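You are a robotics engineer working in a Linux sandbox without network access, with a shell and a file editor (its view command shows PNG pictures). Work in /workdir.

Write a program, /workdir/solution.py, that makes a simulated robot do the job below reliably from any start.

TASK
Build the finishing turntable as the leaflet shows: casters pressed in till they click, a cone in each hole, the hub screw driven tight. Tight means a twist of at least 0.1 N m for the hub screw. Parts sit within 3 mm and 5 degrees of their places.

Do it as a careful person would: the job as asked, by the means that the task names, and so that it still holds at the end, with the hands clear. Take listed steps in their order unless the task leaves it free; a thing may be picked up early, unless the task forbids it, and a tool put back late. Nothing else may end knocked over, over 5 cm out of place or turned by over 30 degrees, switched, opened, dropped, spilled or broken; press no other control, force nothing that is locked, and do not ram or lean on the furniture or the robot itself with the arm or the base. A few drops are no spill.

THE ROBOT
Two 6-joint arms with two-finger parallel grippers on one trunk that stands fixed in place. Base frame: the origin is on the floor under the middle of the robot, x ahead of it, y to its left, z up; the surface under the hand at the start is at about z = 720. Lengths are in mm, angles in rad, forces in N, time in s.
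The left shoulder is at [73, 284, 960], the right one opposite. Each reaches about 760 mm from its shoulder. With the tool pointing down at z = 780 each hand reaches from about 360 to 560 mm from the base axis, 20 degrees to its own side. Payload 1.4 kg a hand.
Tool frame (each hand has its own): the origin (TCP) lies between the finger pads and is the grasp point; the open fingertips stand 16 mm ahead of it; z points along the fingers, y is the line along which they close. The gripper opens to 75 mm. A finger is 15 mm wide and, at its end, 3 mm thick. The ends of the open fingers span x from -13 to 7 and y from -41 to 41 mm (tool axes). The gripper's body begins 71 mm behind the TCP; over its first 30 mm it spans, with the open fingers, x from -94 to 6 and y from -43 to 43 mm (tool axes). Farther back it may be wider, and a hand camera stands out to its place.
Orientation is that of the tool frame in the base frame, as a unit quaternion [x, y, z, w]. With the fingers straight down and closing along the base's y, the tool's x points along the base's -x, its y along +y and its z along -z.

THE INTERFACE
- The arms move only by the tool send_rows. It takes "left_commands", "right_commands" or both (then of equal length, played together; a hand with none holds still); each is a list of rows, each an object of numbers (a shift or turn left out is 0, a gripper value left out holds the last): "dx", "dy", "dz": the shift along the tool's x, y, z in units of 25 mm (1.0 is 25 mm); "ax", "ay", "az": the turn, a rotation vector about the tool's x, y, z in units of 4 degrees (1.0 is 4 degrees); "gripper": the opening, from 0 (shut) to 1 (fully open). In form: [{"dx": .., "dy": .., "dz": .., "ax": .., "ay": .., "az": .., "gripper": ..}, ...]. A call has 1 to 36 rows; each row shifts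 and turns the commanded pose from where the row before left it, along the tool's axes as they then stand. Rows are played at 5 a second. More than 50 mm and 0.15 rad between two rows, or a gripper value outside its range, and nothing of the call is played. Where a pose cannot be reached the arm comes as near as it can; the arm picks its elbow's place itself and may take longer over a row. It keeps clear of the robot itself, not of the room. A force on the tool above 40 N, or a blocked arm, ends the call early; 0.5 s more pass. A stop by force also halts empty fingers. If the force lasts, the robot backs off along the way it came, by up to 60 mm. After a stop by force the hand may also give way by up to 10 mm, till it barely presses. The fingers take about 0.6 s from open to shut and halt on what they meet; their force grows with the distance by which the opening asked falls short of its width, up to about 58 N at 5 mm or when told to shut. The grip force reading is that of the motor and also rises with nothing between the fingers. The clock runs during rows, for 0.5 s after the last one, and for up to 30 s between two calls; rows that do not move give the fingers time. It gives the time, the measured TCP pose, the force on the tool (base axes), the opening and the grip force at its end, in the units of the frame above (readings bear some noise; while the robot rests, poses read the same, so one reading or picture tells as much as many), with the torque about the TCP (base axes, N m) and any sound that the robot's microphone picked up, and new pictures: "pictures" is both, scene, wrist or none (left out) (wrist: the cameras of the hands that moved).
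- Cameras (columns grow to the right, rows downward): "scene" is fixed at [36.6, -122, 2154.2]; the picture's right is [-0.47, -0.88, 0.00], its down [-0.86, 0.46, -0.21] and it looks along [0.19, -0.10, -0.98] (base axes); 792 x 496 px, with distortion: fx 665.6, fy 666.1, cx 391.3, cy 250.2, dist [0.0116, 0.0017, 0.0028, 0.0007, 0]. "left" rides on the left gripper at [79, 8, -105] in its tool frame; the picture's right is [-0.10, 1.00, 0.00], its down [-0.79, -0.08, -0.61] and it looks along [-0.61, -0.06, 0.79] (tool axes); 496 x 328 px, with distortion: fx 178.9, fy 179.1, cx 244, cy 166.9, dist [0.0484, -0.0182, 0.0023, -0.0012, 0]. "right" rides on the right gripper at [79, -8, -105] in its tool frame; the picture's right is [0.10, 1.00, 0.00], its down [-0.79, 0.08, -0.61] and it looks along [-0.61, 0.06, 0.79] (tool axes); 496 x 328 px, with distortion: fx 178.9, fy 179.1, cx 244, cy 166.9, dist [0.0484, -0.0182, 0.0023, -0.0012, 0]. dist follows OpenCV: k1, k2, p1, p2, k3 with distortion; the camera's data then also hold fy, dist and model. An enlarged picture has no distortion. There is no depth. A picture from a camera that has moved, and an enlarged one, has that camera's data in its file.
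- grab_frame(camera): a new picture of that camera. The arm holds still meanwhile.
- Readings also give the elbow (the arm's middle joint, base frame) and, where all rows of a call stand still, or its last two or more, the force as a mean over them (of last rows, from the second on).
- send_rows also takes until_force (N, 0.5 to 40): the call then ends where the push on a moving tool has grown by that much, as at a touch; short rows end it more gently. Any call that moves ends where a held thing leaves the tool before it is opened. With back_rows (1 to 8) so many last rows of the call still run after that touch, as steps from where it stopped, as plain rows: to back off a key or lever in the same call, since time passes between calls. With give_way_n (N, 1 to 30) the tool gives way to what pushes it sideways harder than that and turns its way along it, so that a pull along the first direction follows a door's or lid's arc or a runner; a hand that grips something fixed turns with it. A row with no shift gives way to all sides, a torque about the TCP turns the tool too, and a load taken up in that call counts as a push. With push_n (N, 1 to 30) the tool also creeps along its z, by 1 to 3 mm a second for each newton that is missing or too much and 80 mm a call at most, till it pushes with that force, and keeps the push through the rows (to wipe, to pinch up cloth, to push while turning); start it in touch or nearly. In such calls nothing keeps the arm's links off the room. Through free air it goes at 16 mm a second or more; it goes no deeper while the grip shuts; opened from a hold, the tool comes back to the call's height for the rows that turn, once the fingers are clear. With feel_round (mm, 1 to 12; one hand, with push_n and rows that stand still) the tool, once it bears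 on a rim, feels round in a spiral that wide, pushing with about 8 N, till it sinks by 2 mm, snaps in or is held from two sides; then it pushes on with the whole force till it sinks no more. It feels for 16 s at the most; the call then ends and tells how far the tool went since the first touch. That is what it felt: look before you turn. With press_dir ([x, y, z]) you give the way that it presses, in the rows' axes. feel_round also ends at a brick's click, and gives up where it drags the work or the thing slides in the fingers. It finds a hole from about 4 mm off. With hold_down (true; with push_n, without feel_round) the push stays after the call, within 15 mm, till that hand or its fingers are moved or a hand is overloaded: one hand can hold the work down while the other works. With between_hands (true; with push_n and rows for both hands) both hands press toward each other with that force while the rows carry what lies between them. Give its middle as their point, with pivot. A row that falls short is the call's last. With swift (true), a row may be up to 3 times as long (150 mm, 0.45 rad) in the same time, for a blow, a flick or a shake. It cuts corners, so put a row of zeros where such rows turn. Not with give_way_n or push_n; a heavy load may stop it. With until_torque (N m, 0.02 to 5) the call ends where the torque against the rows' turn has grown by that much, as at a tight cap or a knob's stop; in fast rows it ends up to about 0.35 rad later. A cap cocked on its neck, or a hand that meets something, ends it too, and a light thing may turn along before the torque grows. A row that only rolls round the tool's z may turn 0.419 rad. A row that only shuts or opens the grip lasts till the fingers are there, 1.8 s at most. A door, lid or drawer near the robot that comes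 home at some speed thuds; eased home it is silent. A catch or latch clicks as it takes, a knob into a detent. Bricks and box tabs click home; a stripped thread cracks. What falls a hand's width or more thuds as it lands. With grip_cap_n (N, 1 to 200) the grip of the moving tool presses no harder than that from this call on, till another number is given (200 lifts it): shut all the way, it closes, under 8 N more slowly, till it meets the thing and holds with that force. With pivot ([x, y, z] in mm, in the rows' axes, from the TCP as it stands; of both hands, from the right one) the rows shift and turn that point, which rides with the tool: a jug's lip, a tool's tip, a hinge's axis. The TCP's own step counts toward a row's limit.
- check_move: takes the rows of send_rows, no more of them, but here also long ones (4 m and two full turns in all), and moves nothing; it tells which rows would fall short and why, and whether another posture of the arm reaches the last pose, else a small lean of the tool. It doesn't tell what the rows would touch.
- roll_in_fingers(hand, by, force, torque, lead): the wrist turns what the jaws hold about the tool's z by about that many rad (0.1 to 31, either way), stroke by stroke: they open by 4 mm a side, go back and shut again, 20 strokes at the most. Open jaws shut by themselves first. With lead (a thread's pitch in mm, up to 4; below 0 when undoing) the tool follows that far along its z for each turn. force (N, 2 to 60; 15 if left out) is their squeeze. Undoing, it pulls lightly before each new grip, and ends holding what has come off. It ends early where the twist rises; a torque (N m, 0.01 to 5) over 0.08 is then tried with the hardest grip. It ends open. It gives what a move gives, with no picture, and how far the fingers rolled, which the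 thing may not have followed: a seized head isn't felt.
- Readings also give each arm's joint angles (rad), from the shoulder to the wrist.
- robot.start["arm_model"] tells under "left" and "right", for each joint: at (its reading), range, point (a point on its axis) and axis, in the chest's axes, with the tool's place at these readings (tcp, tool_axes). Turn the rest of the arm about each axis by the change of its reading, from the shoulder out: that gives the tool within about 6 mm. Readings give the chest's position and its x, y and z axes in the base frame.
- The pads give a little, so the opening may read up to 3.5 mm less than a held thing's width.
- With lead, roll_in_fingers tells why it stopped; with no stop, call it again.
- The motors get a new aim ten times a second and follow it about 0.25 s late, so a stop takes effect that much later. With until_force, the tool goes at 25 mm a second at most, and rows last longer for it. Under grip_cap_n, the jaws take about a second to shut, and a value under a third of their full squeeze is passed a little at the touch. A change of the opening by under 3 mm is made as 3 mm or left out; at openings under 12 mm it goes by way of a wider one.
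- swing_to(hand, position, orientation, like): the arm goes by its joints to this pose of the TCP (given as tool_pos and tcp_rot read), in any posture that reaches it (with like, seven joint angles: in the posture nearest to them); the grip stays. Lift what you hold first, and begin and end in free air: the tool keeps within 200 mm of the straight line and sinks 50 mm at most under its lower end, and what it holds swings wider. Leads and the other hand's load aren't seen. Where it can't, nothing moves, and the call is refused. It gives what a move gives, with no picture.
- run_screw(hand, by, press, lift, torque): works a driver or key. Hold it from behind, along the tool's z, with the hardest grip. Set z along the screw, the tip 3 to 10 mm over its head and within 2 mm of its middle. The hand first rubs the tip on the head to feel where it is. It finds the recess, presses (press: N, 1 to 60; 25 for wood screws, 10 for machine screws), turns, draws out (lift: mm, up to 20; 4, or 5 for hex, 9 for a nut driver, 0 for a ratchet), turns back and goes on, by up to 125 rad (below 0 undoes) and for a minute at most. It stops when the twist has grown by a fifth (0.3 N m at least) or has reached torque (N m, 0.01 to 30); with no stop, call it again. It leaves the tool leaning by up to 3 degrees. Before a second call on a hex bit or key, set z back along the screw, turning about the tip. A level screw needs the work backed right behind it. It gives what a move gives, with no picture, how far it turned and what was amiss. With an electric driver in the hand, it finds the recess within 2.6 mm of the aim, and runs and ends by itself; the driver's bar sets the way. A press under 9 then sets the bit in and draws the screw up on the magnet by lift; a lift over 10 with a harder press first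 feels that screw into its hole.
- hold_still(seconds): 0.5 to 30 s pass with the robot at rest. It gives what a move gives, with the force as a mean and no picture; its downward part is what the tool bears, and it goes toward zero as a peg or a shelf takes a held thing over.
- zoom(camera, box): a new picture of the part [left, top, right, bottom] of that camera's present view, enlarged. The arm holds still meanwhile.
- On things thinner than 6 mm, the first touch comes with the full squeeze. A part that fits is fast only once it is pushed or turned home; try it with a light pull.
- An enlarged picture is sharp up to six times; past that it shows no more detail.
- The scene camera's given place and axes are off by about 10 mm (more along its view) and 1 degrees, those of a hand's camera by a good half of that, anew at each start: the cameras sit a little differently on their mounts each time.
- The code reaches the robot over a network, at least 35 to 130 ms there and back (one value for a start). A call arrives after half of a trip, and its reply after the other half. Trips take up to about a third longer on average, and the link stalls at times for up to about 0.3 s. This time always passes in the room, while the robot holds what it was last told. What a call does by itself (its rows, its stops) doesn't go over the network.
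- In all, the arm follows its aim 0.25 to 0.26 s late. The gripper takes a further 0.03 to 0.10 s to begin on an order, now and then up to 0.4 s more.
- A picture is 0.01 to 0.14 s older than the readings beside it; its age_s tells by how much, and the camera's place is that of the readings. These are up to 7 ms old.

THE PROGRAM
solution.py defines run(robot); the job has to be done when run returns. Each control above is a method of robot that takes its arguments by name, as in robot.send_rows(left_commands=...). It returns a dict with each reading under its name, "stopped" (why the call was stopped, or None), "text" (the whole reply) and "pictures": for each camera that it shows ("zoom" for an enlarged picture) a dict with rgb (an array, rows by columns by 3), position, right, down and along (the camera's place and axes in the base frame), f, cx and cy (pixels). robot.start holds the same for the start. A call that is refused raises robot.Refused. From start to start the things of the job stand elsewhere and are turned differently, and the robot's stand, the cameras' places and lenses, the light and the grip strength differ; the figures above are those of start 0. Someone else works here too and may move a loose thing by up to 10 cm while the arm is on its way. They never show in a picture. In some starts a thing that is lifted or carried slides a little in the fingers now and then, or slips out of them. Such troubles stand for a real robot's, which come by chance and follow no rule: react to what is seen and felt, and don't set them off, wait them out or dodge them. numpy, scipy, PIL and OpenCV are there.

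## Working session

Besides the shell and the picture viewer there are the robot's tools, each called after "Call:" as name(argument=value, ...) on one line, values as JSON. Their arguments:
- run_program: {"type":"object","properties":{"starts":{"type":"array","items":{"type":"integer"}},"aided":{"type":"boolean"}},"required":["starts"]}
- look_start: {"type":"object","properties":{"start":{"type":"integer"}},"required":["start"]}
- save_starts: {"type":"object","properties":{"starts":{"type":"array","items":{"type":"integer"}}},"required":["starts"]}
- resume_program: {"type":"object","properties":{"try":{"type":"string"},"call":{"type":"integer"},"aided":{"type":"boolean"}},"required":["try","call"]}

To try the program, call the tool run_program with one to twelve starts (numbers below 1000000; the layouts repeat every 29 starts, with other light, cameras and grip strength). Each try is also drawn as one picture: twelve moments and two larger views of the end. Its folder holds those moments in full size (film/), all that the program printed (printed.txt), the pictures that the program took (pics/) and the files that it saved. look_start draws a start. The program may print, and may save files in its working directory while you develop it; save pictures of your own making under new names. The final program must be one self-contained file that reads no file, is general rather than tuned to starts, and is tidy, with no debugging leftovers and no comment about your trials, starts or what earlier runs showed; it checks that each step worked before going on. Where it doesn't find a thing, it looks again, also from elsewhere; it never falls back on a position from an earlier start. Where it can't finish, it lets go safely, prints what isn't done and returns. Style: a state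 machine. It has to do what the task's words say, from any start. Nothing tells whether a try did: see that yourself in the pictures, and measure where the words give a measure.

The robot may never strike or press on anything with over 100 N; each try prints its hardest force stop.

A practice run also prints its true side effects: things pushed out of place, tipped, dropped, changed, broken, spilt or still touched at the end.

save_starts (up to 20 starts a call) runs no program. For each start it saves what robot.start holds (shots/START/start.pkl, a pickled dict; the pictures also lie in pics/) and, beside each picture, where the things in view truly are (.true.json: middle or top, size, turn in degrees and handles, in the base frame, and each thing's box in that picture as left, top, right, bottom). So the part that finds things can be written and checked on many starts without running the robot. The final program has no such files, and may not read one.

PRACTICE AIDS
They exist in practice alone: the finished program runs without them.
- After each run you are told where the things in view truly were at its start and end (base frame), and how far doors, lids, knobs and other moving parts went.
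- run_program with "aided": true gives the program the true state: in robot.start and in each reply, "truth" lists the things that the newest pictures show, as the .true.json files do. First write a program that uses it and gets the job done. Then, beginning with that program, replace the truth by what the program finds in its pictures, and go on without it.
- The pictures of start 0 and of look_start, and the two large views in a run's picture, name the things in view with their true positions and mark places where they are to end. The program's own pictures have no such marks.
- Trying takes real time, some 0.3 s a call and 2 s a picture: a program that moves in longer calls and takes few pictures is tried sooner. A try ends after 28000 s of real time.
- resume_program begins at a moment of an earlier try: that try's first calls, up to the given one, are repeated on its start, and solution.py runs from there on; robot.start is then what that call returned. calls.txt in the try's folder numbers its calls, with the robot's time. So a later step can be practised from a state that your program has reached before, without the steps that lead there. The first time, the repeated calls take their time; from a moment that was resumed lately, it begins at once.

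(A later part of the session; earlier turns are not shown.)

```bash
cd /workdir && cat src/d_shapes.py src/j_pilot.py
```

```text
# ---------------------------------------------------------------- shapes of the kit and the hand

TABLE = 720.0


def box_distance(points, low, high):
    outside = np.maximum(np.asarray(low) - points, points - np.asarray(high))
    return length(np.maximum(outside, 0)) + np.minimum(outside.max(-1), 0)


def pillar_distance(points, x, y, radius, low, high):
    flat = np.stack([np.hypot(points[..., 0] - x, points[..., 1] - y), points[..., 2]], -1)
    return box_distance(flat, (-1e3, low), (radius, high))


class Plate:
    """A flat wooden part with holes; its origin is the middle of its underside.
    Pillars and screw heads on it are given as x, y, radius and height of the top."""

    def __init__(self, name, half, thickness, holes, hole_radius, pillars=()):
        self.name, self.half, self.thickness, self.pillars = name, half, thickness, pillars
        self.holes, self.hole_radius = np.array(holes, float).reshape(-1, 2), hole_radius
        self.turns = 6 if len(half) == 1 else 2
        if len(half) == 1:
            self.rim = ring(half[0], thickness, 40)
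            self.outline = Edges.circle(half[0], thickness, 90, contrast=-1)
        else:
            self.rim = np.array([[a * half[0], b * half[1], thickness] for a, b in ((1, 1), (-1, 1), (-1, -1), (1, -1))])
            self.outline = Edges.join([Edges.line(a, b, unit((a + b) * [1, 1, 0]), 20, -1)
                                       for a, b in zip(self.rim, np.roll(self.rim, -1, 0))])
        self.all_edges = Edges.join([self.outline] + [Edges.circle(hole_radius, thickness, 16, hole, 1)
                                                      for hole in self.holes])
        self.extent, self.middle = length(self.rim).max() + 10, np.array([[0, 0, thickness / 2]])
        self.spheres = np.c_[ring(half[0] - thickness / 2, thickness / 2, 36), np.full(36, thickness / 2)]

    def hole(self, index):
        return np.r_[self.holes[index], self.thickness]

    def turned_like(self, T, other):
        """Of the poses that look the same as T, the one nearest to the other."""
        poses = T @ turn(2, 2 * np.pi * np.arange(self.turns) / self.turns)
        return poses[(poses[:, :3, 0] @ other[:3, 0]).argmax()]

    def edges(self, view, T):
        return self.all_edges

    def hulls(self, T):
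        pillars = [np.r_[ring(radius, self.thickness, 12, (x, y)), ring(radius, top, 12, (x, y))]
                   for x, y, radius, top in self.pillars]
        return [carry(T, points) for points in [np.r_[self.rim, self.rim * [1, 1, 0]]] + pillars]

    def emboss(self, ground, T):
        FINE.fill(ground, carry(T, self.rim * [*1 - 2.5 / np.resize(self.half, 2), 1]), T[2, 3] + self.thickness)
        for hole in self.holes:
            FINE.fill(ground, carry(T, ring(self.hole_radius + 1.2, 0, 16, hole)), T[2, 3])
        for x, y, radius, top in self.pillars:
            FINE.fill(ground, carry(T, ring(radius - 1.2, 0, 16, (x, y))), T[2, 3] + top)

    def distance(self, points):
        if len(self.half) == 1:
            nearest = pillar_distance(points, 0, 0, self.half[0], 0, self.thickness)
        else:
            nearest = box_distance(points, self.rim[2] * [1, 1, 0], self.rim[0])
        for x, y, radius, top in self.pillars:
            nearest = np.minimum(nearest, pillar_distance(points, x, y, radius, 0, top))
        return nearest


class Block(Plate):
    """A plate so thick that its sides show."""

    def edges(self, view, T):
        return Edges.box(self.rim[2] * [1, 1, 0], self.rim[0], carry(inverse(T), view.eye[None])[0], outline_only=True)


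class Solid:
    """A turned part; its origin is the middle of its lower end.

    The profile is a closed outline of radius and height, anticlockwise. Rests are the tilts at
    which it lies still on a flat top. Metal shows its colour only where it mirrors the room above."""

    def __init__(self, name, profile, colour, rests, metal=False, bore=0.0):
        self.name, self.colour, self.rests, self.metal = name, colour, rests, metal
        self.profile = np.array(profile, float)
        self.radius, self.height = self.profile.max(0)
        self.extent = length(self.profile).max()
        self.middle = np.array([[0, 0, self.height / 2]])
        self.stretches = [(a, b) for a, b in zip(self.profile, np.roll(self.profile, -1, 0)) if a[0] + b[0] > 0]
        corners = np.r_[self.profile, [[0, 0], [0, self.height]]]
        self.outer = cv2.convexHull(corners.astype(np.float32))[:, 0].astype(float)
        self.faces = unit((np.roll(self.outer, -1, 0) - self.outer)[:, ::-1] * [1, -1])
        self.hull = np.concatenate([ring(r, z, 16) for r, z in self.outer if r > 0] + [[[0, 0, self.height]]])
        self.section = cv2.fillPoly(np.zeros((int(self.height * 8) + 17, int(self.radius * 8) + 9), np.uint8),
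                                    [np.round(self.profile * 8 + [0, 8]).astype(np.int32)], 1)
        self.section = cv2.erode(self.section, np.ones((3, 3), np.uint8))
        self.spheres = np.c_[self.hull[::2], np.zeros(len(self.hull[::2]))]
        self._spread_probes(bore)

    def _spread_probes(self, bore):
        """Points all over the surface, with normal, area and colour; a bore counts as a dark lid."""
        spacing = np.sqrt(self.radius * (self.radius + self.height)) / 5
        ends = [z for r, z in self.profile if r == bore]
        skins = [(a, b, self.colour) for a, b in self.stretches if max(a[0], b[0]) > bore]
        if bore:
            skins += [(np.array([0, min(ends)]), np.array([bore, min(ends)]), DARK),
                      (np.array([bore, max(ends)]), np.array([0, max(ends)]), DARK)]
        probes = []
        for a, b, colour in skins:
            out, up = unit(b - a)[::-1] * [1, -1]
            count = int(np.ceil(length(b - a) / spacing))
            for r, z in a + (b - a) * ((np.arange(count) + 0.5) / count)[:, None]:
                around = max(int(2 * np.pi * r / spacing), 4)
                area = 2 * np.pi * r * length(b - a) / count / around
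                probes.append(np.c_[ring(r, z, around), ring(out, up, around), np.tile([area, colour], (around, 1))])
        probes = np.concatenate(probes)
        self.points, self.normals, self.areas = probes[:, :3], probes[:, 3:6], probes[:, 6]
        self.colours = probes[:, 7].astype(int)
        self.skin = np.concatenate([self.points[self.colours != DARK]] + [ring(r, z, 16) for r, z in self.profile])
        self.bulk = (self.areas @ self.points / self.areas.sum())[None]
        directions = leaning(np.zeros(3), *grid(np.arange(0, 360, 15), np.arange(0, 181, 5)).T)[:, None, :3, 2]
        self.unhidden = ~self.hides(self.points + 0.3 * self.normals, directions).reshape(24, 37, -1)

    def hides(self, points, directions):
        """Whether the part itself lies in the way from points on it along directions."""
        hidden = False
        for step in np.geomspace(0.6, 2 * self.extent, 22):
            way = points + step * directions
            row = np.clip(np.round(way[..., 2] * 8 + 8).astype(int), 0, self.section.shape[0] - 1)
            column = np.minimum(np.round(np.hypot(way[..., 0], way[..., 1]) * 8).astype(int), self.section.shape[1] - 1)
            hidden = hidden | (self.section[row, column] > 0)
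        return hidden

    def areas_seen(self, eyes):
        """The probes' areas, or zero where the part hides them from the eyes (in its own axes)."""
        toward = unit(eyes - self.middle)
        heading, tilt = np.degrees([np.arctan2(toward[:, 1], toward[:, 0]), np.arccos(np.clip(toward[:, 2], -1, 1))])
        return self.areas * self.unhidden[np.rint(heading / 15).astype(int) % 24, np.rint(tilt / 5).astype(int)]

    def edges(self, view, T):
        eye = carry(inverse(T), view.eye[None])[0]
        parts = [Edges.circle(r, z, int(np.clip(3 * r, 12, 40))) for r, z in self.profile if r > 2]
        for a, b in self.stretches:
            out, up = unit(b - a)[::-1] * [1, -1]
            cosine = (a[0] - (eye[2] - a[1]) * up / max(out, 0.01)) / max(length(eye[:2]), 1e-6)
            if out > 0.2 and length(b - a) > 1.5 and abs(cosine) < 1:
                for side in (-1, 1):
                    around = turn(2, np.arctan2(eye[1], eye[0]) + side * np.arccos(cosine))
                    start, end, normal = carry(around, np.array([(a[0], 0, a[1]), (b[0], 0, b[1]), (out, 0, up)]))
                    parts.append(Edges.line(start, end, normal, int(length(b - a) / 1.6) + 1))
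        edges = Edges.join(parts)
        return edges[~self.hides(edges.points, unit(eye - edges.points))]

    def hulls(self, T):
        return [carry(T, self.hull)]

    def distance(self, points):
        flat = np.stack([length(points[..., :2]), points[..., 2]], -1)
        sides = self.faces[:, 0] > -0.5
        return (flat @ self.faces[sides].T - (self.faces * self.outer).sum(1)[sides]).max(-1)


class Rod(Solid):
    """A turned part that is told by its lengthwise edges alone."""

    def edges(self, view, T):
        edges = super().edges(view, T)
        return edges[abs(edges.tangents[:, 2]) > 0.9]


class Driver:
    """The electric driver; its origin is the tip of its bit, and its grip pads face along y."""

    name = "driver"
    BODY = np.array([[-20.0, -19.7, 114.0], [20.0, 19.7, 244.0]])
    BAR = np.array([[-28.0, -4.0, 98.0], [20.0, 4.0, 106.0]])
    SHAFT_RADIUS, COLLAR, REST = 3.4, (14.0, 87.0), TABLE + 6
    APPROACH, DRAW = 75.0, 78.0
    extent, middle = 245.0, np.array([[0, 0, 120.0]])
    spheres = np.r_[grid([0], [0], np.arange(3.4, 87, 8), [SHAFT_RADIUS]), grid([0], [0], [110, 140, 170, 200, 225], [29])]

    def edges(self, view, T):
        eye = carry(inverse(T), view.eye[None])[0]
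        body = Edges.box(*self.BODY, eye, outline_only=True)
        body.points[:, :2] *= 1 - 0.05 * abs(np.sin(2 * np.arctan2(eye[1], eye[0])))
        bar = Edges.box(self.BAR[0], self.BAR[1] * [-0.8, 1, 1], eye, outline_only=True)
        return Edges.join([body[body.points[:, 2] < 235], bar[bar.points[:, 0] < -16.1]])

    def emboss(self, ground, T):
        FINE.fill(ground, carry(T, ring(self.COLLAR[0], 0, 12)), T[2, 3] + self.BODY[1, 2])

    def hulls(self, T):
        collar = np.r_[ring(self.COLLAR[0], self.COLLAR[1], 12), ring(self.COLLAR[0], self.BODY[0, 2], 12)]
        shaft = np.r_[ring(self.SHAFT_RADIUS, 0, 8), ring(self.SHAFT_RADIUS, self.COLLAR[1], 8)]
        return [carry(T, points) for points in (grid(*self.BODY.T), grid(*self.BAR.T), collar, shaft)]

    def distance(self, points):
        return np.minimum.reduce([box_distance(points, *self.BODY), box_distance(points, *self.BAR),
                                  pillar_distance(points, 0, 0, self.COLLAR[0], 0, self.BODY[0, 2])])


class Fingers:
    """The gripper in its tool frame. Each section of a finger is z, least x, greatest x, thickness."""

    TIP = 16.0
    SECTIONS = np.array([[16, -7.5, 5.5, 3], [-11, -26, 6.5, 7], [-35, -47, 7.5, 17], [-52, -94, 8, 23], [-71, -94, 9, 27]])
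    BODY = np.array([[x, y, z] for x in (-97, 8) for y in (-66, 66) for z in (-71, -100)], float)
    INNER_EDGE = ((3.5, 16.0), (-5.8, 16.0), (-19.0, -1.5), (-29.0, -13.0))
    OUTER_EDGE = ((2.3, 14.0), (6.3, -10.0), (13.4, -28.0))

    def edges(self, view, T):
        parts = []
        for side in (-1, 1):
            face = side * view.opening / 2
            ridge = [(6.5, face + side * thickness, z) for thickness, z in self.OUTER_EDGE]
            parts += [Edges.line(a, b, (0, side, 0), 10) for a, b in zip(ridge, ridge[1:])]
            parts.append(Edges.line((5, face + 0.4 * side, self.TIP), (5, face + 1.8 * side, self.TIP), (1, 0, 1), 4))
            if view.opening / 2 > side * carry(inverse(T), view.eye[None])[0, 1] + 6:
                inner = [(x, face, z) for x, z in self.INNER_EDGE]
                parts += [Edges.line(a, b, (0, -side, 0), 7) for a, b in zip(inner, inner[1:])]
        return Edges.join(parts)

    def spheres(self, opening):
        """The whole hand as rows of x, y, z and radius."""
        balls = []
        for z in (14.5, 10.5, 6.5, 2, -3, -8, -14, -21, -30, -42, -58):
            low, high, thickness = (np.interp(-z, -self.SECTIONS[:, 0], self.SECTIONS[:, k]) for k in (1, 2, 3))
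            across = np.linspace(low + thickness / 2, high - thickness / 2, 4)
            balls.append(grid(across, np.array([-0.5, 0.5]) * (opening + thickness), [z], [thickness / 2]))
        return np.concatenate(balls + [grid([-82, -57, -32, -7], [-50, -25, 0, 25, 50], [-86], [16]),
                                       grid([-44], [0], [-120, -155, -190], [40]),
                                       grid([10, 35, 60], [0], [-125], [15]), [[86, 0, -114, 26]]])

    def hulls(self, T, opening, margin=1.0):
        pieces = [self.BODY]
        for side in (-1, 1):
            corners = [[[x, side * (opening / 2 + y), z + margin] for x in (low - margin, high + margin)
                        for y in (-margin, thickness + margin)] for z, low, high, thickness in self.SECTIONS]
            pieces += [np.array(a + b) for a, b in zip(corners, corners[1:])]
        return [carry(T, piece) for piece in pieces]


class Balls:
    """Spheres given as rows of x, y, z and radius."""

    def __init__(self, spheres):
        self.spheres, self.middle = spheres, spheres[:, :3].mean(0)[None]
        self.extent = (length(spheres[:, :3] - self.middle) + spheres[:, 3]).max()

    def distance(self, points):
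        return np.minimum.reduce([length(points - ball[:3]) - ball[3] for ball in self.spheres])


FINGERS, DRIVER = Fingers(), Driver()
BASE = Plate("base", (86, 86), 21, ring(64, 0, 6)[:, :2], 8.0, [(0, 0, 6, 67)])
PLATTER = Plate("platter", (92,), 12, ring(70, 0, 6)[:, :2], 4.0, [(0, 0, 22, 28)])
PLATTER_RIM = Plate("platter's rim", PLATTER.half, PLATTER.thickness, (), 0)
CASTER_TRAY = Plate("caster tray", (48, 78), 18, grid([-27, 27], [-54, 0, 54]), 8.7, [(0, y, 4.5, 19) for y in (-71, 71)])
CONE_TRAY = Plate("cone tray", (53, 88), 18, grid([-30, 30], [-60, 0, 60]), 4.7, [(0, y, 4.5, 19) for y in (-81, 81)])
HUB_TRAY = Plate("hub tray", (28, 85), 18, [(0, -60)], 3.5, [(0, 56, 5.5, 30), (0, -78, 4.5, 19), (0, 78, 4.5, 19)])
BLOCK = Block("driver block", (35, 52.5), 70, [(0, 0)], 4.5)

CONE = Solid("cone", [(0, 0), (2.9, 0), (3.9, 1), (3.9, 8), (14, 8), (14, 17.8), (1, 45.6), (0, 46)], YELLOW, (0, 38, 115))
CASTER = Solid("caster", [(0, 0), (6.7, 0), (7.9, 1.2), (7.9, 10), (11, 10), (11, 19), (10, 20), (6.2, 20), (4.5, 22.4),
                          (2, 23.7), (0, 24)], STEEL, (0, 72), metal=True)
SLEEVE = Solid("sleeve", [(7.2, 0), (9, 0), (10, 1), (10, 45), (9, 46), (7.2, 46), (6.2, 45), (6.2, 1)],
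               YELLOW, (0, 90), metal=True, bore=6.2)
WASHER = Solid("washer", [(3.3, 3.6), (10.2, 3.6), (10.2, 0.8), (11, 0), (17, 0), (17, 8), (16, 9), (4.1, 9), (3.3, 8.2)],
               BLACK, (0, 90, 180), metal=True, bore=3.3)
SCREW = Solid("screw", [(0, 0), (2.9, 0), (2.9, 16), (5.4, 16), (5.4, 18.5), (4, 20), (0, 20)], STEEL, (81, 180), metal=True)
HEAD = Solid("screw head", [(0, 13), (2.9, 13), *SCREW.profile[2:]], STEEL, ())
BIT = Solid("bit", [(0, 0), (0.8, 0), (2.8, 8.5), (2.8, 24.5), (3.4, 25), (3.4, 86), (8.5, 86), (14.3, 94), (14.3, 113), (0, 113)], STEEL, ())
SHAFT = Rod("shaft", BIT.profile, STEEL, ())


def handled(shape, width, grips, stages, weight):
    """Tell how a part is handled: its width (mm) between the fingers, the heights on its axis at which they
    take it, the tilts at which it may be set down on the table, and its weight (N)."""
    shape.width, shape.grips, shape.stages, shape.weight = width, grips, stages, weight


handled(CONE, 28, [15], (0, 41, 115), 0.1)
handled(CASTER, 22, [17], (0, 72), 0.3)
handled(SLEEVE, 20, [36], (0, 90), 0.7)
handled(WASHER, 34, [6, 3], (0, 12, 90, 95, 180), 0.1)
handled(SCREW, 10.8, [17.5], (81,), 0.05)
handled(PLATTER, 44, [19.5], (0,), 2.0)
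handled(DRIVER, 43, range(150, 200, 8), (), 4.3)
KIT = {CASTER: 6, SLEEVE: 1, CONE: 6, WASHER: 1, SCREW: 1}
# ---------------------------------------------------------------- finding ways for an arm

class Pilot(Arm):
    """An arm that keeps clear of what the scene holds, and passes above any small part, known or not."""

    LOWEST_WAY = 835

    def __init__(self, robot, hand, calibration, scene):
        super().__init__(robot, hand, calibration)
        self.scene, self.shunned, self.baffled = scene, [], 0
        self.parked = joints_for(self.side, hand_pose([300, 370 * self.side, 1060], 0, 20))

    def forearm(self, q):
        points = joint_frames(self.side, q)[0]
        return points[..., 3:4, :] + (points[..., 2:3, :] - points[..., 3:4, :]) * np.linspace(0, 1, 6)[:, None]

    def note_place(self, q):
        """Enter this arm in the scene at these joint angles, for the other one to keep clear of."""
        hand = np.array([[-12, 0, -15, 50], [-44, 0, -80, 85], [-44, 0, -170, 50], [80, 0, -115, 35]], float)
        spheres = [np.c_[carry(self.tool(q), hand[:, :3]), hand[:, 3]], np.c_[self.forearm(q), np.full(6, 50)]]
        if self.held:
            spheres.append(np.c_[carry(self.tool(q) @ self.held.pose, self.held.shape.spheres[:, :3]), self.held.shape.spheres[:, 3]])
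        self.scene.arms[self.hand] = Thing(Balls(np.concatenate(spheres)), np.eye(4))

    def gaps(self, q, opening, skip=(), held=None):
        """How far each piece of the hand, the forearm and a held thing is from anything else, at joint angles (n x 6)."""
        spheres, skip = FINGERS.spheres(opening), [*skip, self.scene.arms.get(self.hand)]
        spheres[:, 3] += 0.04 * (FINGERS.TIP - spheres[:, 2])
        if held:
            spheres = np.r_[spheres, np.c_[carry(held.pose, held.shape.spheres[:, :3]), held.shape.spheres[:, 3]]]
        hand = self.scene.distance(carry(self.tool(q), spheres[:, :3]), skip) - spheres[:, 3]
        return np.c_[hand, self.scene.distance(self.forearm(q), skip) - 45]

    def clearance(self, q, opening, held=None):
        return self.gaps(q, opening, held=held).min(-1)

    def reaches(self, T, room=0.06):
        """Joint angles for poses, and which of them are truly within reach."""
        q = self.joints(T)
        return q, (joint_room(q) > room) & (length(place(self.tool(q)) - place(T)) < 1.0)

    def between(self, a, b):
        step = step_between(forward(self.side, a), forward(self.side, b))
        span = max(length(step[3:]) / 42, length(step[:3]) / 0.125, abs(b - a).max() / 0.125)
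        return a + eased(span)[:, None] * (b - a)

    def awkwardness(self, q):
        """The cost of joint angles near their ends, with a nearly straight elbow or a twisted wrist, or like some
        at which things went wrong."""
        return (12 * np.maximum(0.3 - joint_room(q), 0) + 50 * np.maximum(0.95 - q[:, 2], 0) ** 2 + 0.3 * q[:, 5] ** 2
                + 2 * (q[:, 4] - np.pi / 2) ** 2 + self.dislike(q))

    def dislike(self, q):
        return sum(8 * np.exp(-(length(q - other) / 0.35) ** 2) for other in self.shunned)

    def escapes(self, q, height, pace=40.0):
        """Paths from joint angles to a pose that much higher: straight up, drawn in or out, or a little way up
        and then by the joints."""
        T = self.tool(q)
        inward = unit((shoulder(self.side) - place(T)) * [1, 1, 0])
        for drift in (0 * inward, 0.3 * inward, [0.3, 0, 0], 0.7 * inward, [0.7, 0, -0.2], inward - [0, 0, 0.3]):
            path, fine = self.reaches(straight(T, shift(*height * (drift + np.array([0, 0, 1]))) @ T, pace), 0.0)
            if fine.all():
                yield path
        path, fine = self.reaches(straight(T, raised(T, min(height, 30)), 20), 0.0)
        first = np.r_[[q], path[np.cumprod(fine) > 0]]
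        ends = [first[-1] - 0.9 * np.eye(6)[self.LIFT]] + [np.r_[q[0] + aside, self.parked[1:5], q[5]] for aside in (0, 0.4, -0.4)]
        for end in ends:
            way = np.linspace(first[-1], end, 25)
            gained = place(self.tool(way))[:, 2] - T[2, 3]
            yield np.r_[first, self.between(first[-1], way[np.minimum(gained, height).argmax()])]

    def route(self, goal, opening):
        """The lowest way to the goal's joint angles that keeps clear, and by how much it does."""
        ends = np.array([self.q, goal])
        tight, spots = self.clearance(ends, opening, self.held), place(self.tool(ends))

        def spare(path):
            dense = np.concatenate([path, (path[1:] + path[:-1]) / 2])
            gone = length(place(self.tool(dense))[:, None] - spots)
            needed = np.minimum((np.minimum(tight, 30) - 3 + 0.2 * np.maximum(gone - 25, 0)).min(1), 25)
            return (self.clearance(dense, opening, self.held) - needed).min()

        def first_clear(paths):
            best = None
            for path in paths:
                trial = path, spare(path)
                best = trial if best is None or trial[1] > best[1] else best
                if best[1] >= 0:
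                    break
            return best

        def by_level(level):
            up, down = (first_clear(self.escapes(q, level - z))[0] if level > z + 10 else np.array([q])
                        for q, z in zip(ends, spots[:, 2]))
            return np.concatenate([up[len(up) < 2:], self.between(up[-1], down[-1]), down[-2::-1], [goal]])

        nearby = length((spots[1] - spots[0])[:2]) < 25 and abs(goal - self.q).max() < 0.5
        return first_clear(by_level(level) for level in [0] * int(nearby) + [*range(self.LOWEST_WAY, 1200, 45)])

    def travel(self, goal, opening=None, daring=1):
        """Go round all obstacles to the goal's joint angles."""
        path, spare = self.route(goal, max(self.opening, opening or 0))
        if spare < -15 * daring:
            self.shunned.append(goal)
            self.baffled += 1
            raise NoWay(f"the {self.hand} arm has no clear way")
        self.baffled = 0
        self.follow(path, opening)
        if path[:, 2].min() < 1.0:
            self.reorder(self.order)

    def park(self):
        if abs(self.q - self.parked).max() > 0.1:
            self.travel(self.parked, daring=1 + self.baffled / 2)

    def viewpoints(self, target, distance, slant=25.0, unlike=(), apart=40.0, margin=25.0, skip=()):
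        """Joint angles, the best first, to see a point from about that far and at that slant from the
        vertical, if possible from another direction than the views that it should be unlike."""
        bearing = np.degrees(np.arctan2(*(target - shoulder(self.side))[1::-1]))
        yaw, pitch, stretch = grid(bearing + np.arange(-100, 101, 20), np.arange(-25, 66, 10), [1, 1.3, 1.7, 2.3]).T
        T = hand_pose(np.zeros(3), yaw, pitch)
        camera = place(inverse(self.calibration.tool_in_camera(self.hand)))
        sight = T[:, :3, :3] @ [-0.26, 0, 0.966]
        T = placed(T, target - sight * distance * stretch[:, None] - T[:, :3, :3] @ camera)
        q, fine = self.reaches(T)
        cost = (abs(np.degrees(np.arccos(np.minimum(-sight[:, 2], 1))) - slant) / 15 + 2.5 * np.log(stretch)
                + 0.4 * abs(q - self.q).max(1) + 2 * np.maximum(0.9 - q[:, 2], 0))
        for view in unlike:
            cost += np.maximum(apart - np.degrees(np.arccos(np.clip(sight @ unit(target - view.eye), -1, 1))), 0) / 7
        refused = []
        for k in (k for k in np.argsort(cost) if fine[k]):
            line = target - sight[k] * np.arange(35, distance * stretch[k] - 20, 12)[:, None]
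            if all(length(q[k] - other) > 0.4 for other in refused) \
                    and self.scene.distance(line, [*skip, self.scene.arms.get(self.hand)]).min() > 8 \
                    and self.clearance(q[k:k + 1], self.opening, held=self.held)[0] > margin:
                yield q[k]
                refused.append(q[k])

    def look(self, target, radius):
        """An enlarged picture in which what the hand holds is masked."""
        view = super().look(target, radius)
        return view.without(self.held.shape.hulls(view.tool @ self.held.pose)) if self.held else view
```

```bash
cd /workdir && cat src/k_hand.py src/m_plan.py
```

```text
# ---------------------------------------------------------------- taking and placing parts

def heading_of(T):
    return np.degrees(np.arctan2(T[..., 1, 2], T[..., 0, 2]))


def spun(poses, angles):
    return (poses[..., None, :, :] @ turn(2, np.radians(angles))).reshape(-1, 4, 4)


def ways_round(pose):
    """Poses that look the same as a turned part's pose, and whose y is about level."""
    level = leaning(place(pose), heading_of(pose), tilt_of(pose))
    if not 12 < tilt_of(pose) < 168:
        return spun(level, np.arange(0, 360, 15))
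    return spun(level, np.add.outer([0, 180], [-24, -12, 0, 12, 24]).ravel())


class Takings:
    """Ways to take a part: their costs, the part's poses in the fingers, the tool's poses, and the openings."""

    def __init__(self, costs, grasps, poses, openings):
        self.costs, self.grasps, self.poses, self.openings = costs, grasps, poses, openings

    def __getitem__(self, keep):
        return Takings(self.costs[keep], self.grasps[keep], self.poses[keep], self.openings[keep])

    def thinned(self):
        """The two best for each lean of the part in the fingers."""
        alike = self.grasps[:, :3, 2] @ self.grasps[:, :3, 2].T > 0.999
        return self[(alike & (self.costs < self.costs[:, None])).sum(1) < 2]


class Transfer:
    """A way for an arm to move a part: how it is taken, the tool's pose at which it is set down,
    the seat that it goes into (None on the table), and the cost of it all."""

    def __init__(self, arm, cost, taking, setting, seat):
        self.arm, self.cost, self.setting, self.seat = arm, cost, setting, seat
        self.grasp, self.taking, self.opening = taking.grasps, taking.poses, taking.openings


class Hand(Pilot):
    """An arm that takes parts and sets them in."""

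    PADS = np.array([[-1, 11, 0], [-1, 12.8, 1], [-3.5, 13, 2], [1.8, 13, 2]])
    FINGERTIPS = np.array([-1.0, 0.0, FINGERS.TIP])
    SIGHT_LINE = np.array([0, 0, 14]) + np.linspace(0.2, 0.8, 7)[:, None] * [79, 0, -119]
    RELEASE, HOPELESS, HOVER, DROP = 9.0, 45.0, 6.0, 2.0

    def grasps(self, shape, pads=4, step=5):
        """A part's possible poses in the fingers, and the cost of the place on the pads (x, z, cost) that each uses."""
        pad, height, lean = grid(range(pads), shape.grips, np.arange(-180, 180, step)).T
        x, z, cost = self.PADS[pad.astype(int)].T
        return shift(x, 0, z) @ inverse(hand_pose(np.zeros(3), 0, lean)) @ shift(z=-height), cost

    def ease(self, T, opening, skip=(), lift=30.0, short=0.0):
        """The cost of working at tool poses, or so much short of them: infinite out of reach, and high close to anything."""
        T = raised(T, short)
        cost = np.full(len(T), np.inf)
        likely = np.nonzero((T[:, 2, 2] < -0.45) & (abs(T[:, 2, 1]) < 0.5))[0]
        likely = likely[joint_room(joints_for(self.side, T[likely])) > -0.08]
        for some in np.array_split(likely, len(likely) // 800 + 1):
            q, fine = self.reaches(T[some], 0.05)
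            lifted, fine_too = self.reaches(raised(T[some], lift), 0.03)
            fine &= fine_too
            if fine.any():
                q, lifted, some = q[fine], lifted[fine], some[fine]
                gaps = self.gaps(q, opening, skip)
                blind = self.scene.distance(carry(T[some], self.SIGHT_LINE), [*skip, *self.scene.arms.values()]).min(1) < 3
                slant = np.degrees(np.arccos(np.minimum(-T[some, 2, 2], 1)))
                cost[some] = (0.004 * (np.maximum(6 - gaps, 0) ** 2).sum(1) + 12 * np.maximum(0.8 - gaps.min(1), 0)
                              + (slant / 25) ** 2 * np.where(T[some, 2, 0] < 0, 1.3, 1) + 25 * T[some, 2, 1] ** 2
                              + np.maximum(self.awkwardness(q), self.awkwardness(lifted)) + 8 * blind)
        return cost

    def ease_table(self, poses, grasps, opening, skip, lift=30.0, short=0.0, seated=False):
        """The tool's poses and their costs for each grasp (rows) and each of a part's poses (columns).
        A seat is hard to see and to find with a hand that lies flat."""
        T = poses @ inverse(grasps)[:, None]
        costs = self.ease(T.reshape(-1, 4, 4), opening, skip, lift, short).reshape(T.shape[:2])
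        return T, costs + seated * (np.maximum(142 - tilt_of(T), 0) / 6) ** 2

    def takings(self, part):
        """The best way to take a part by each grasp that this hand can use."""
        grasps, pad_cost = self.grasps(part.shape)
        poses, openings = ways_round(part.pose), part.shape.width + np.array([14.0, 7.0])
        if part.shape is SLEEVE:
            poses = np.r_[poses, ways_round(part.pose @ shift(z=SLEEVE.height) @ turn(1, np.pi))]
        (T, wide), (_, narrow) = (self.ease_table(poses, grasps, opening, [part]) for opening in openings)
        costs = np.c_[wide, narrow + 2]
        which, column = np.divmod(costs.argmin(1), len(poses))
        takings = Takings(pad_cost + costs.min(1), grasps, T[np.arange(len(T)), column], openings[which])
        return takings[takings.costs < self.HOPELESS]

    def widest(self, T, part, least):
        """The widest opening worth having to go round a part at a tool pose."""
        openings = np.maximum(part.shape.width + np.array([22, 14, 0]), least)
        gaps = np.array([self.gaps(self.joints(T[None]), opening, [part]).min() for opening in openings])
        return openings[np.argmax(gaps > min(gaps[-1] - 0.3, 4))]

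    def holding(self):
        """The present grasp as the only way to take the held part."""
        return Takings(np.zeros(1), self.held.pose[None], self.pose[None], np.array([self.opening]))

    def transfers(self, part, takings, goals, further=0.0, seat=None):
        """The best way, if there is one, to bring a part to one of the goal poses, each with a further cost."""
        lift = seat.entry + 22 if seat else 30.0
        T, costs = self.ease_table(goals, takings.grasps, part.shape.width + self.RELEASE, [part], lift, self.DROP, bool(seat))
        totals = np.where(costs < self.HOPELESS, costs + takings.costs[:, None] + further, np.inf)
        if not np.isfinite(totals).any():
            return []
        row, column = np.unravel_index(totals.argmin(), totals.shape)
        return [Transfer(self, totals[row, column], takings[row], T[row, column], seat)]

    def rise(self, height, pace=40.0):
        self.follow(next(self.escapes(self.q, height, pace)))

    def hover(self, T, least, most, opening=None):
        """Travel to above a tool pose, as high within these bounds as the arm gets there."""
        q, fine = self.reaches(raised(T, np.linspace(least, most, 6)), 0.0)
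        if not fine.any():
            raise NoWay(f"the {self.hand} arm doesn't reach far enough")
        self.travel(q[fine][-1], opening)

    def pinched(self, pose):
        """The point on the axis of a part (pose in the tool's axes) that lies between the pads."""
        return place(pose) + pose[:3, 2] * (pose[:3, 2] @ ([0, 0, 11] - place(pose)))

    def grip(self, part):
        """Shut the fingers on a part, which squares itself between them, and take up its weight."""
        self.rest(3, 0)
        if abs(self.opening + 1.5 - part.shape.width) > 3:
            raise Trouble(f"the fingers shut to {self.opening} mm on the {part.shape.name}")
        pose = inverse(self.pose) @ part.pose
        middle = self.pinched(pose)
        squared = nudged(np.eye(4), np.r_[np.cross(pose[:3, 2], unit(pose[:3, 2] * [1, 0, 1])), 0, 0, 0])
        self.held = Thing(part.shape, shift(*middle * [1, 0, 1]) @ squared @ shift(*-middle) @ pose)
        self.scene.remove(part)
        self.send([self.order + self.bearing(self.q) / self.STIFFNESS])

    def has_lost(self):
        return bool(self.held) and self.opening < self.held.shape.width - 4.5

    def inspect(self):
        """Measure where the held part sits, as it may have slid or turned between the pads; gives the share
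        of its edges that the picture bears out."""
        held = self.held
        if self.has_lost():
            raise Trouble(f"the {held.shape.name} has left the fingers")
        view = Arm.look(self, carry(self.pose, held.middle[None])[0], 0.65 * held.shape.extent + 14)
        pad, axis = self.pinched(held.pose), held.pose[:3, 2]
        prior = spread_matrix((1, 2, 10), 1e3, view.tool[:3, :3] @ np.c_[np.cross([0, 1, 0], axis), [0, 1, 0], axis]) \
            + spread_matrix(1e3, (1.5, 0.7, 1.0), view.tool[:3, :3])
        fit = fit_pose(held.shape, view.tool @ held.pose, [view], prior, (2.5, 1.5, 1.0, 0.6))
        if fit.support < (0.45 if held.shape is SCREW else 0.6):
            x, z, lean = grid(pad[0] + np.arange(-6, 6.1), np.arange(min(pad[2], 12) - 4, FINGERS.TIP + 1), np.arange(-16, 17, 4)).T
            poses = view.tool @ shift(x, 0, z) @ turn(1, np.radians(lean)) @ shift(*-pad * [1, 0, 1]) @ held.pose
            start = poses[edge_score(held.shape.edges(view, fit.pose), poses, view, 0.8).argmax()]
            slid = fit_pose(held.shape, start, [view], prior, (1.5, 1.0, 0.6))
            fit = slid if slid.support > fit.support + 0.1 else fit
        if fit.support > 0.4:
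            held.pose = inverse(view.tool) @ fit.pose
        return fit.support

    @property
    def foot(self):
        return place(self.pose @ self.held.pose)

    def upright_at(self, goal):
        """The tool pose, turned as little as can be, at which the held part has the goal's place and axis."""
        part = self.pose @ self.held.pose
        return placed(nudged(part, np.r_[np.cross(part[:3, 2], goal[:3, 2]), 0, 0, 0]), place(goal)) @ inverse(self.held.pose)

    def approach(self, goal):
        """Come to about where the shoulder alone will sink the held thing, upright, to the goal, unless it is there."""
        point = place(self.held.pose)
        way = self.sinking(point)[0]
        T = shift(*-self.HOVER * way) @ self.upright_at(goal)
        step = step_between(self.pose @ shift(*point), T @ shift(*point))
        if length(step[:3]) > 0.05 or abs(step[5]) > 6 or length(step[3:] + way * step[5]) > 5:
            self.move(T, 12)

    def aim(self, goal, tolerance=0.45):
        """Hover just where the shoulder alone will sink the held thing's foot to the goal."""
        point = place(self.held.pose)
        self.approach(goal)
        self.steer(place(goal) - self.HOVER * self.sinking(point)[0], point, (4.0, tolerance, tolerance))

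    def sink_to(self, height, beyond=0.0, rows=4):
        self.sink(place(self.held.pose), self.foot[2] - height, beyond, rows)

    def peck(self, rim):
        """Lower the held part onto a hole's rim at that height, and press it straight down if it has begun
        to enter; gives how deep it has sunk."""
        self.sink_to(rim, 0.022, 6)
        if 1.2 < rim - self.foot[2] < 5:
            self.relax()
            self.press([0, 0, -8], place(self.held.pose), 0.8)
        return rim - self.foot[2]

    def touch_at(self, height):
        """Correct the held part's depth in front of the camera, given the height at which its foot stands."""
        sight = unit(self.foot - place(self.pose @ inverse(self.calibration.tool_in_camera(self.hand))))
        change = np.clip((height - self.foot[2]) * sight[2] / (sight[2] ** 2 + 0.1), -5, 5) * sight
        self.held.pose = inverse(self.pose) @ shift(*change) @ self.pose @ self.held.pose

    def lower_into(self, goal, slack):
        """Lower the held part, whose foot has found its hole, bit by bit till it is within some slack of the goal's
        depth, and ease it to all sides where it sticks; gives how high above that depth it has come to rest."""
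        sides = list(np.r_[np.zeros((1, 3)), ring(1.5, 0, 3)])
        while sides and self.foot[2] > goal[2, 3] + slack:
            start = self.foot
            stage = min(start[2] - goal[2, 3] + 3, 16)
            self.move(self.upright_at(placed(goal, start + sides[0] - [0, 0, stage])), 6)
            if self.foot[2] > max(start[2] - stage / 2, goal[2, 3] + slack):
                self.relax()
                sides.pop(0)
        return self.foot[2] - goal[2, 3]

    def let_go(self, opening):
        """Hand the held thing's weight over and open without stirring it; gives the thing as it was left."""
        thing, self.held = Thing(self.held.shape, self.pose @ self.held.pose), None
        self.relax()
        self.rest(3, opening)
        return thing
# ---------------------------------------------------------------- planning

EASY, WORTH_A_DETOUR, SETTING_DOWN, DEAD_END = 7.0, 16.0, 6.0, 200.0
Push = namedtuple("Push", "cost arm pose")


def cheapest(options):
    return min(options, key=lambda option: option.cost, default=None)


def plan_move(cell, part, takings, seats, impatience):
    """The best next move for a part, given some arms' ways to take it: into one of the seats, the far
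    ones first, or onto the table as a step toward them, which costs so much more. None if there is no such move."""
    takings = {arm: ways for arm, ways in takings.items() if len(ways.costs)}
    if not takings:
        return None
    origin = shoulder(min(takings, key=lambda arm: takings[arm].costs.min()).side)
    least, moves = min(ways.costs.min() for ways in takings.values()), []
    for rank, seat in enumerate(sorted(seats, key=lambda seat: -length(seat.middle - origin))):
        for arm, ways in takings.items():
            moves += arm.transfers(part, ways, ways_round(seat.pose), 0.5 * rank, seat)
        if moves and cheapest(moves).cost < least + EASY:
            break
    if not moves or cheapest(moves).cost > least + WORTH_A_DETOUR + impatience:
        moves += detours(cell, part, takings, seats, impatience)
    return cheapest(moves)


def detours(cell, part, takings, seats, impatience=0.0):
    """Each arm's best way to set a part down on the table, with a view to the moves that must follow."""
    shape = part.shape
    spots = cell.scene.free_spots(part, (part.middle + seats[0].middle) / 2, 6)
    if not len(spots):
        return []
    spot, heading, tilt = grid(range(len(spots)), range(0, 360, 30), shape.stages).T
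    rests = leaning(np.c_[spots[spot], np.zeros(len(spot))], heading, tilt) @ shift(z=-shape.middle[0, 2])
    rests[:, 2, 3] += TABLE - shape.hulls(rests)[0][..., 2].min(1)
    rests, goals = spun(rests, [0, 180]), np.concatenate([ways_round(seat.pose)[::2] for seat in seats[::2]])
    tables = []
    for arm in cell.arms.values():
        grasps, pad_cost = arm.grasps(shape, 2, 10)
        there = arm.ease_table(rests, grasps, shape.width + 14, [part])[1].reshape(len(grasps), -1, 2).min(2)
        tables.append((there, pad_cost, arm.ease_table(goals, grasps, shape.width + arm.RELEASE, [part], seated=True)[1].min(1)))
    there, pad_cost, home = (np.concatenate(column) for column in zip(*tables))
    stop = SETTING_DOWN + 3.0 * (tilt == 0) * (shape in (CONE, CASTER))
    further = np.full(len(tilt), DEAD_END)
    for _ in range(3):
        onward = np.minimum(home, (there + further).min(1))
        further = np.minimum(stop + (there + (pad_cost + onward)[:, None]).min(0), DEAD_END)
    return [move for arm, ways in takings.items() for move in arm.transfers(part, ways.thinned(), rests, np.repeat(further, 2) + impatience)]


def plan_shedding(cell, arm):
    """A way to bring the held part down to the table anyhow, as near to one of its rests as the hand allows."""
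    part = Thing(arm.held.shape, arm.pose @ arm.held.pose)
    spots = np.r_[cell.scene.free_spots(part, part.middle, 8), [part.middle[:2]]]
    spot, yaw, pitch = grid(range(len(spots)), range(0, 360, 30), range(-40, 56, 4)).T
    T = hand_pose(np.c_[spots[spot], np.zeros(len(spot))], yaw, pitch)
    fingers, opening = FINGERS.spheres(arm.opening), part.shape.width + arm.RELEASE
    T[:, 2, 3] = TABLE + 1 - np.minimum(arm.held.shape.hulls(T @ arm.held.pose)[0][..., 2].min(1),
                                        (carry(T, fingers[:, :3])[..., 2] - fingers[:, 3]).min(1))
    costs = arm.ease(T, opening) + abs(tilt_of(T @ arm.held.pose)[:, None] - part.shape.stages).min(1)
    return Transfer(arm, costs.min(), arm.holding()[0], T[costs.argmin()], None)


def plan_push(arm, point):
    """The best pose for pressing down on a point with the shut fingertips."""
    yaw, pitch = grid(np.arange(0, 360, 15), np.arange(-10, 31, 5)).T
    T = hand_pose(point, yaw, pitch) @ shift(*-arm.FINGERTIPS)
    cost = arm.ease(raised(T, 6), 0) + (pitch / 8) ** 2 + 0.5 * length(joints_for(arm.side, T) - arm.q)
    return Push(cost.min(), arm, T[cost.argmin()])


def driver_cost(arm, T, opening, strain=0.0):
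    """The cost of tool poses for working with the driver, which may be pressed down with a force (N)."""
    q, fine = arm.reaches(T, 0.02)
    cost = np.full(len(T), np.inf)
    if fine.any():
        q = q[fine]
        pressed = q + arm.jacobian(q, [0, 0, 0])[..., 5] * -1e-3 * strain / arm.STIFFNESS
        gaps = np.minimum(arm.clearance(q, opening), arm.clearance(pressed, opening))
        cost[fine] = arm.awkwardness(q) + np.where(gaps > 2, 0.04 * np.maximum(15 - gaps, 0) ** 2, np.inf)
    return cost


def plan_driving(arm, takings, top):
    """The best way to stand the driver on the screw's top, given some ways to take it."""
    T = spun(placed(np.eye(4), top), np.arange(0, 360, 10)) @ inverse(takings.grasps)[:, None]
    flat = T.reshape(-1, 4, 4)
    costs = driver_cost(arm, flat, DRIVER.width, 20.0) + np.where(arm.reaches(raised(flat, 30), 0.0)[1], 0, np.inf)
    costs = costs.reshape(T.shape[:2]) + takings.costs[:, None]
    if not np.isfinite(costs).any():
        return []
    row, column = np.unravel_index(costs.argmin(), costs.shape)
    return [Transfer(arm, costs[row, column], takings[row], T[row, column], None)]


def driver_takings(arm, driver):
    """Ways to take the driver by its body from the side and to draw it out of its block."""
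    height, pitch, heading = grid(DRIVER.grips, range(40, 76, 5), range(0, 360, 90)).T
    grasps = inverse(shift(z=height) @ hand_pose(np.zeros(3), heading, pitch) @ shift(z=-2))
    T = driver.pose @ inverse(grasps)
    costs = driver_cost(arm, T, 60) + ((pitch - 55) / 15) ** 2 + 3 * (heading % 180 > 0)
    for other in (raised(T, DRIVER.DRAW), T @ shift(z=-DRIVER.APPROACH)):
        q, fine = arm.reaches(other, 0.0)
        costs += np.where(fine, 0.5 * arm.awkwardness(q), np.inf)
    return Takings(costs, grasps, T, np.full(len(T), arm.FULL_OPENING))[np.isfinite(costs)]
```

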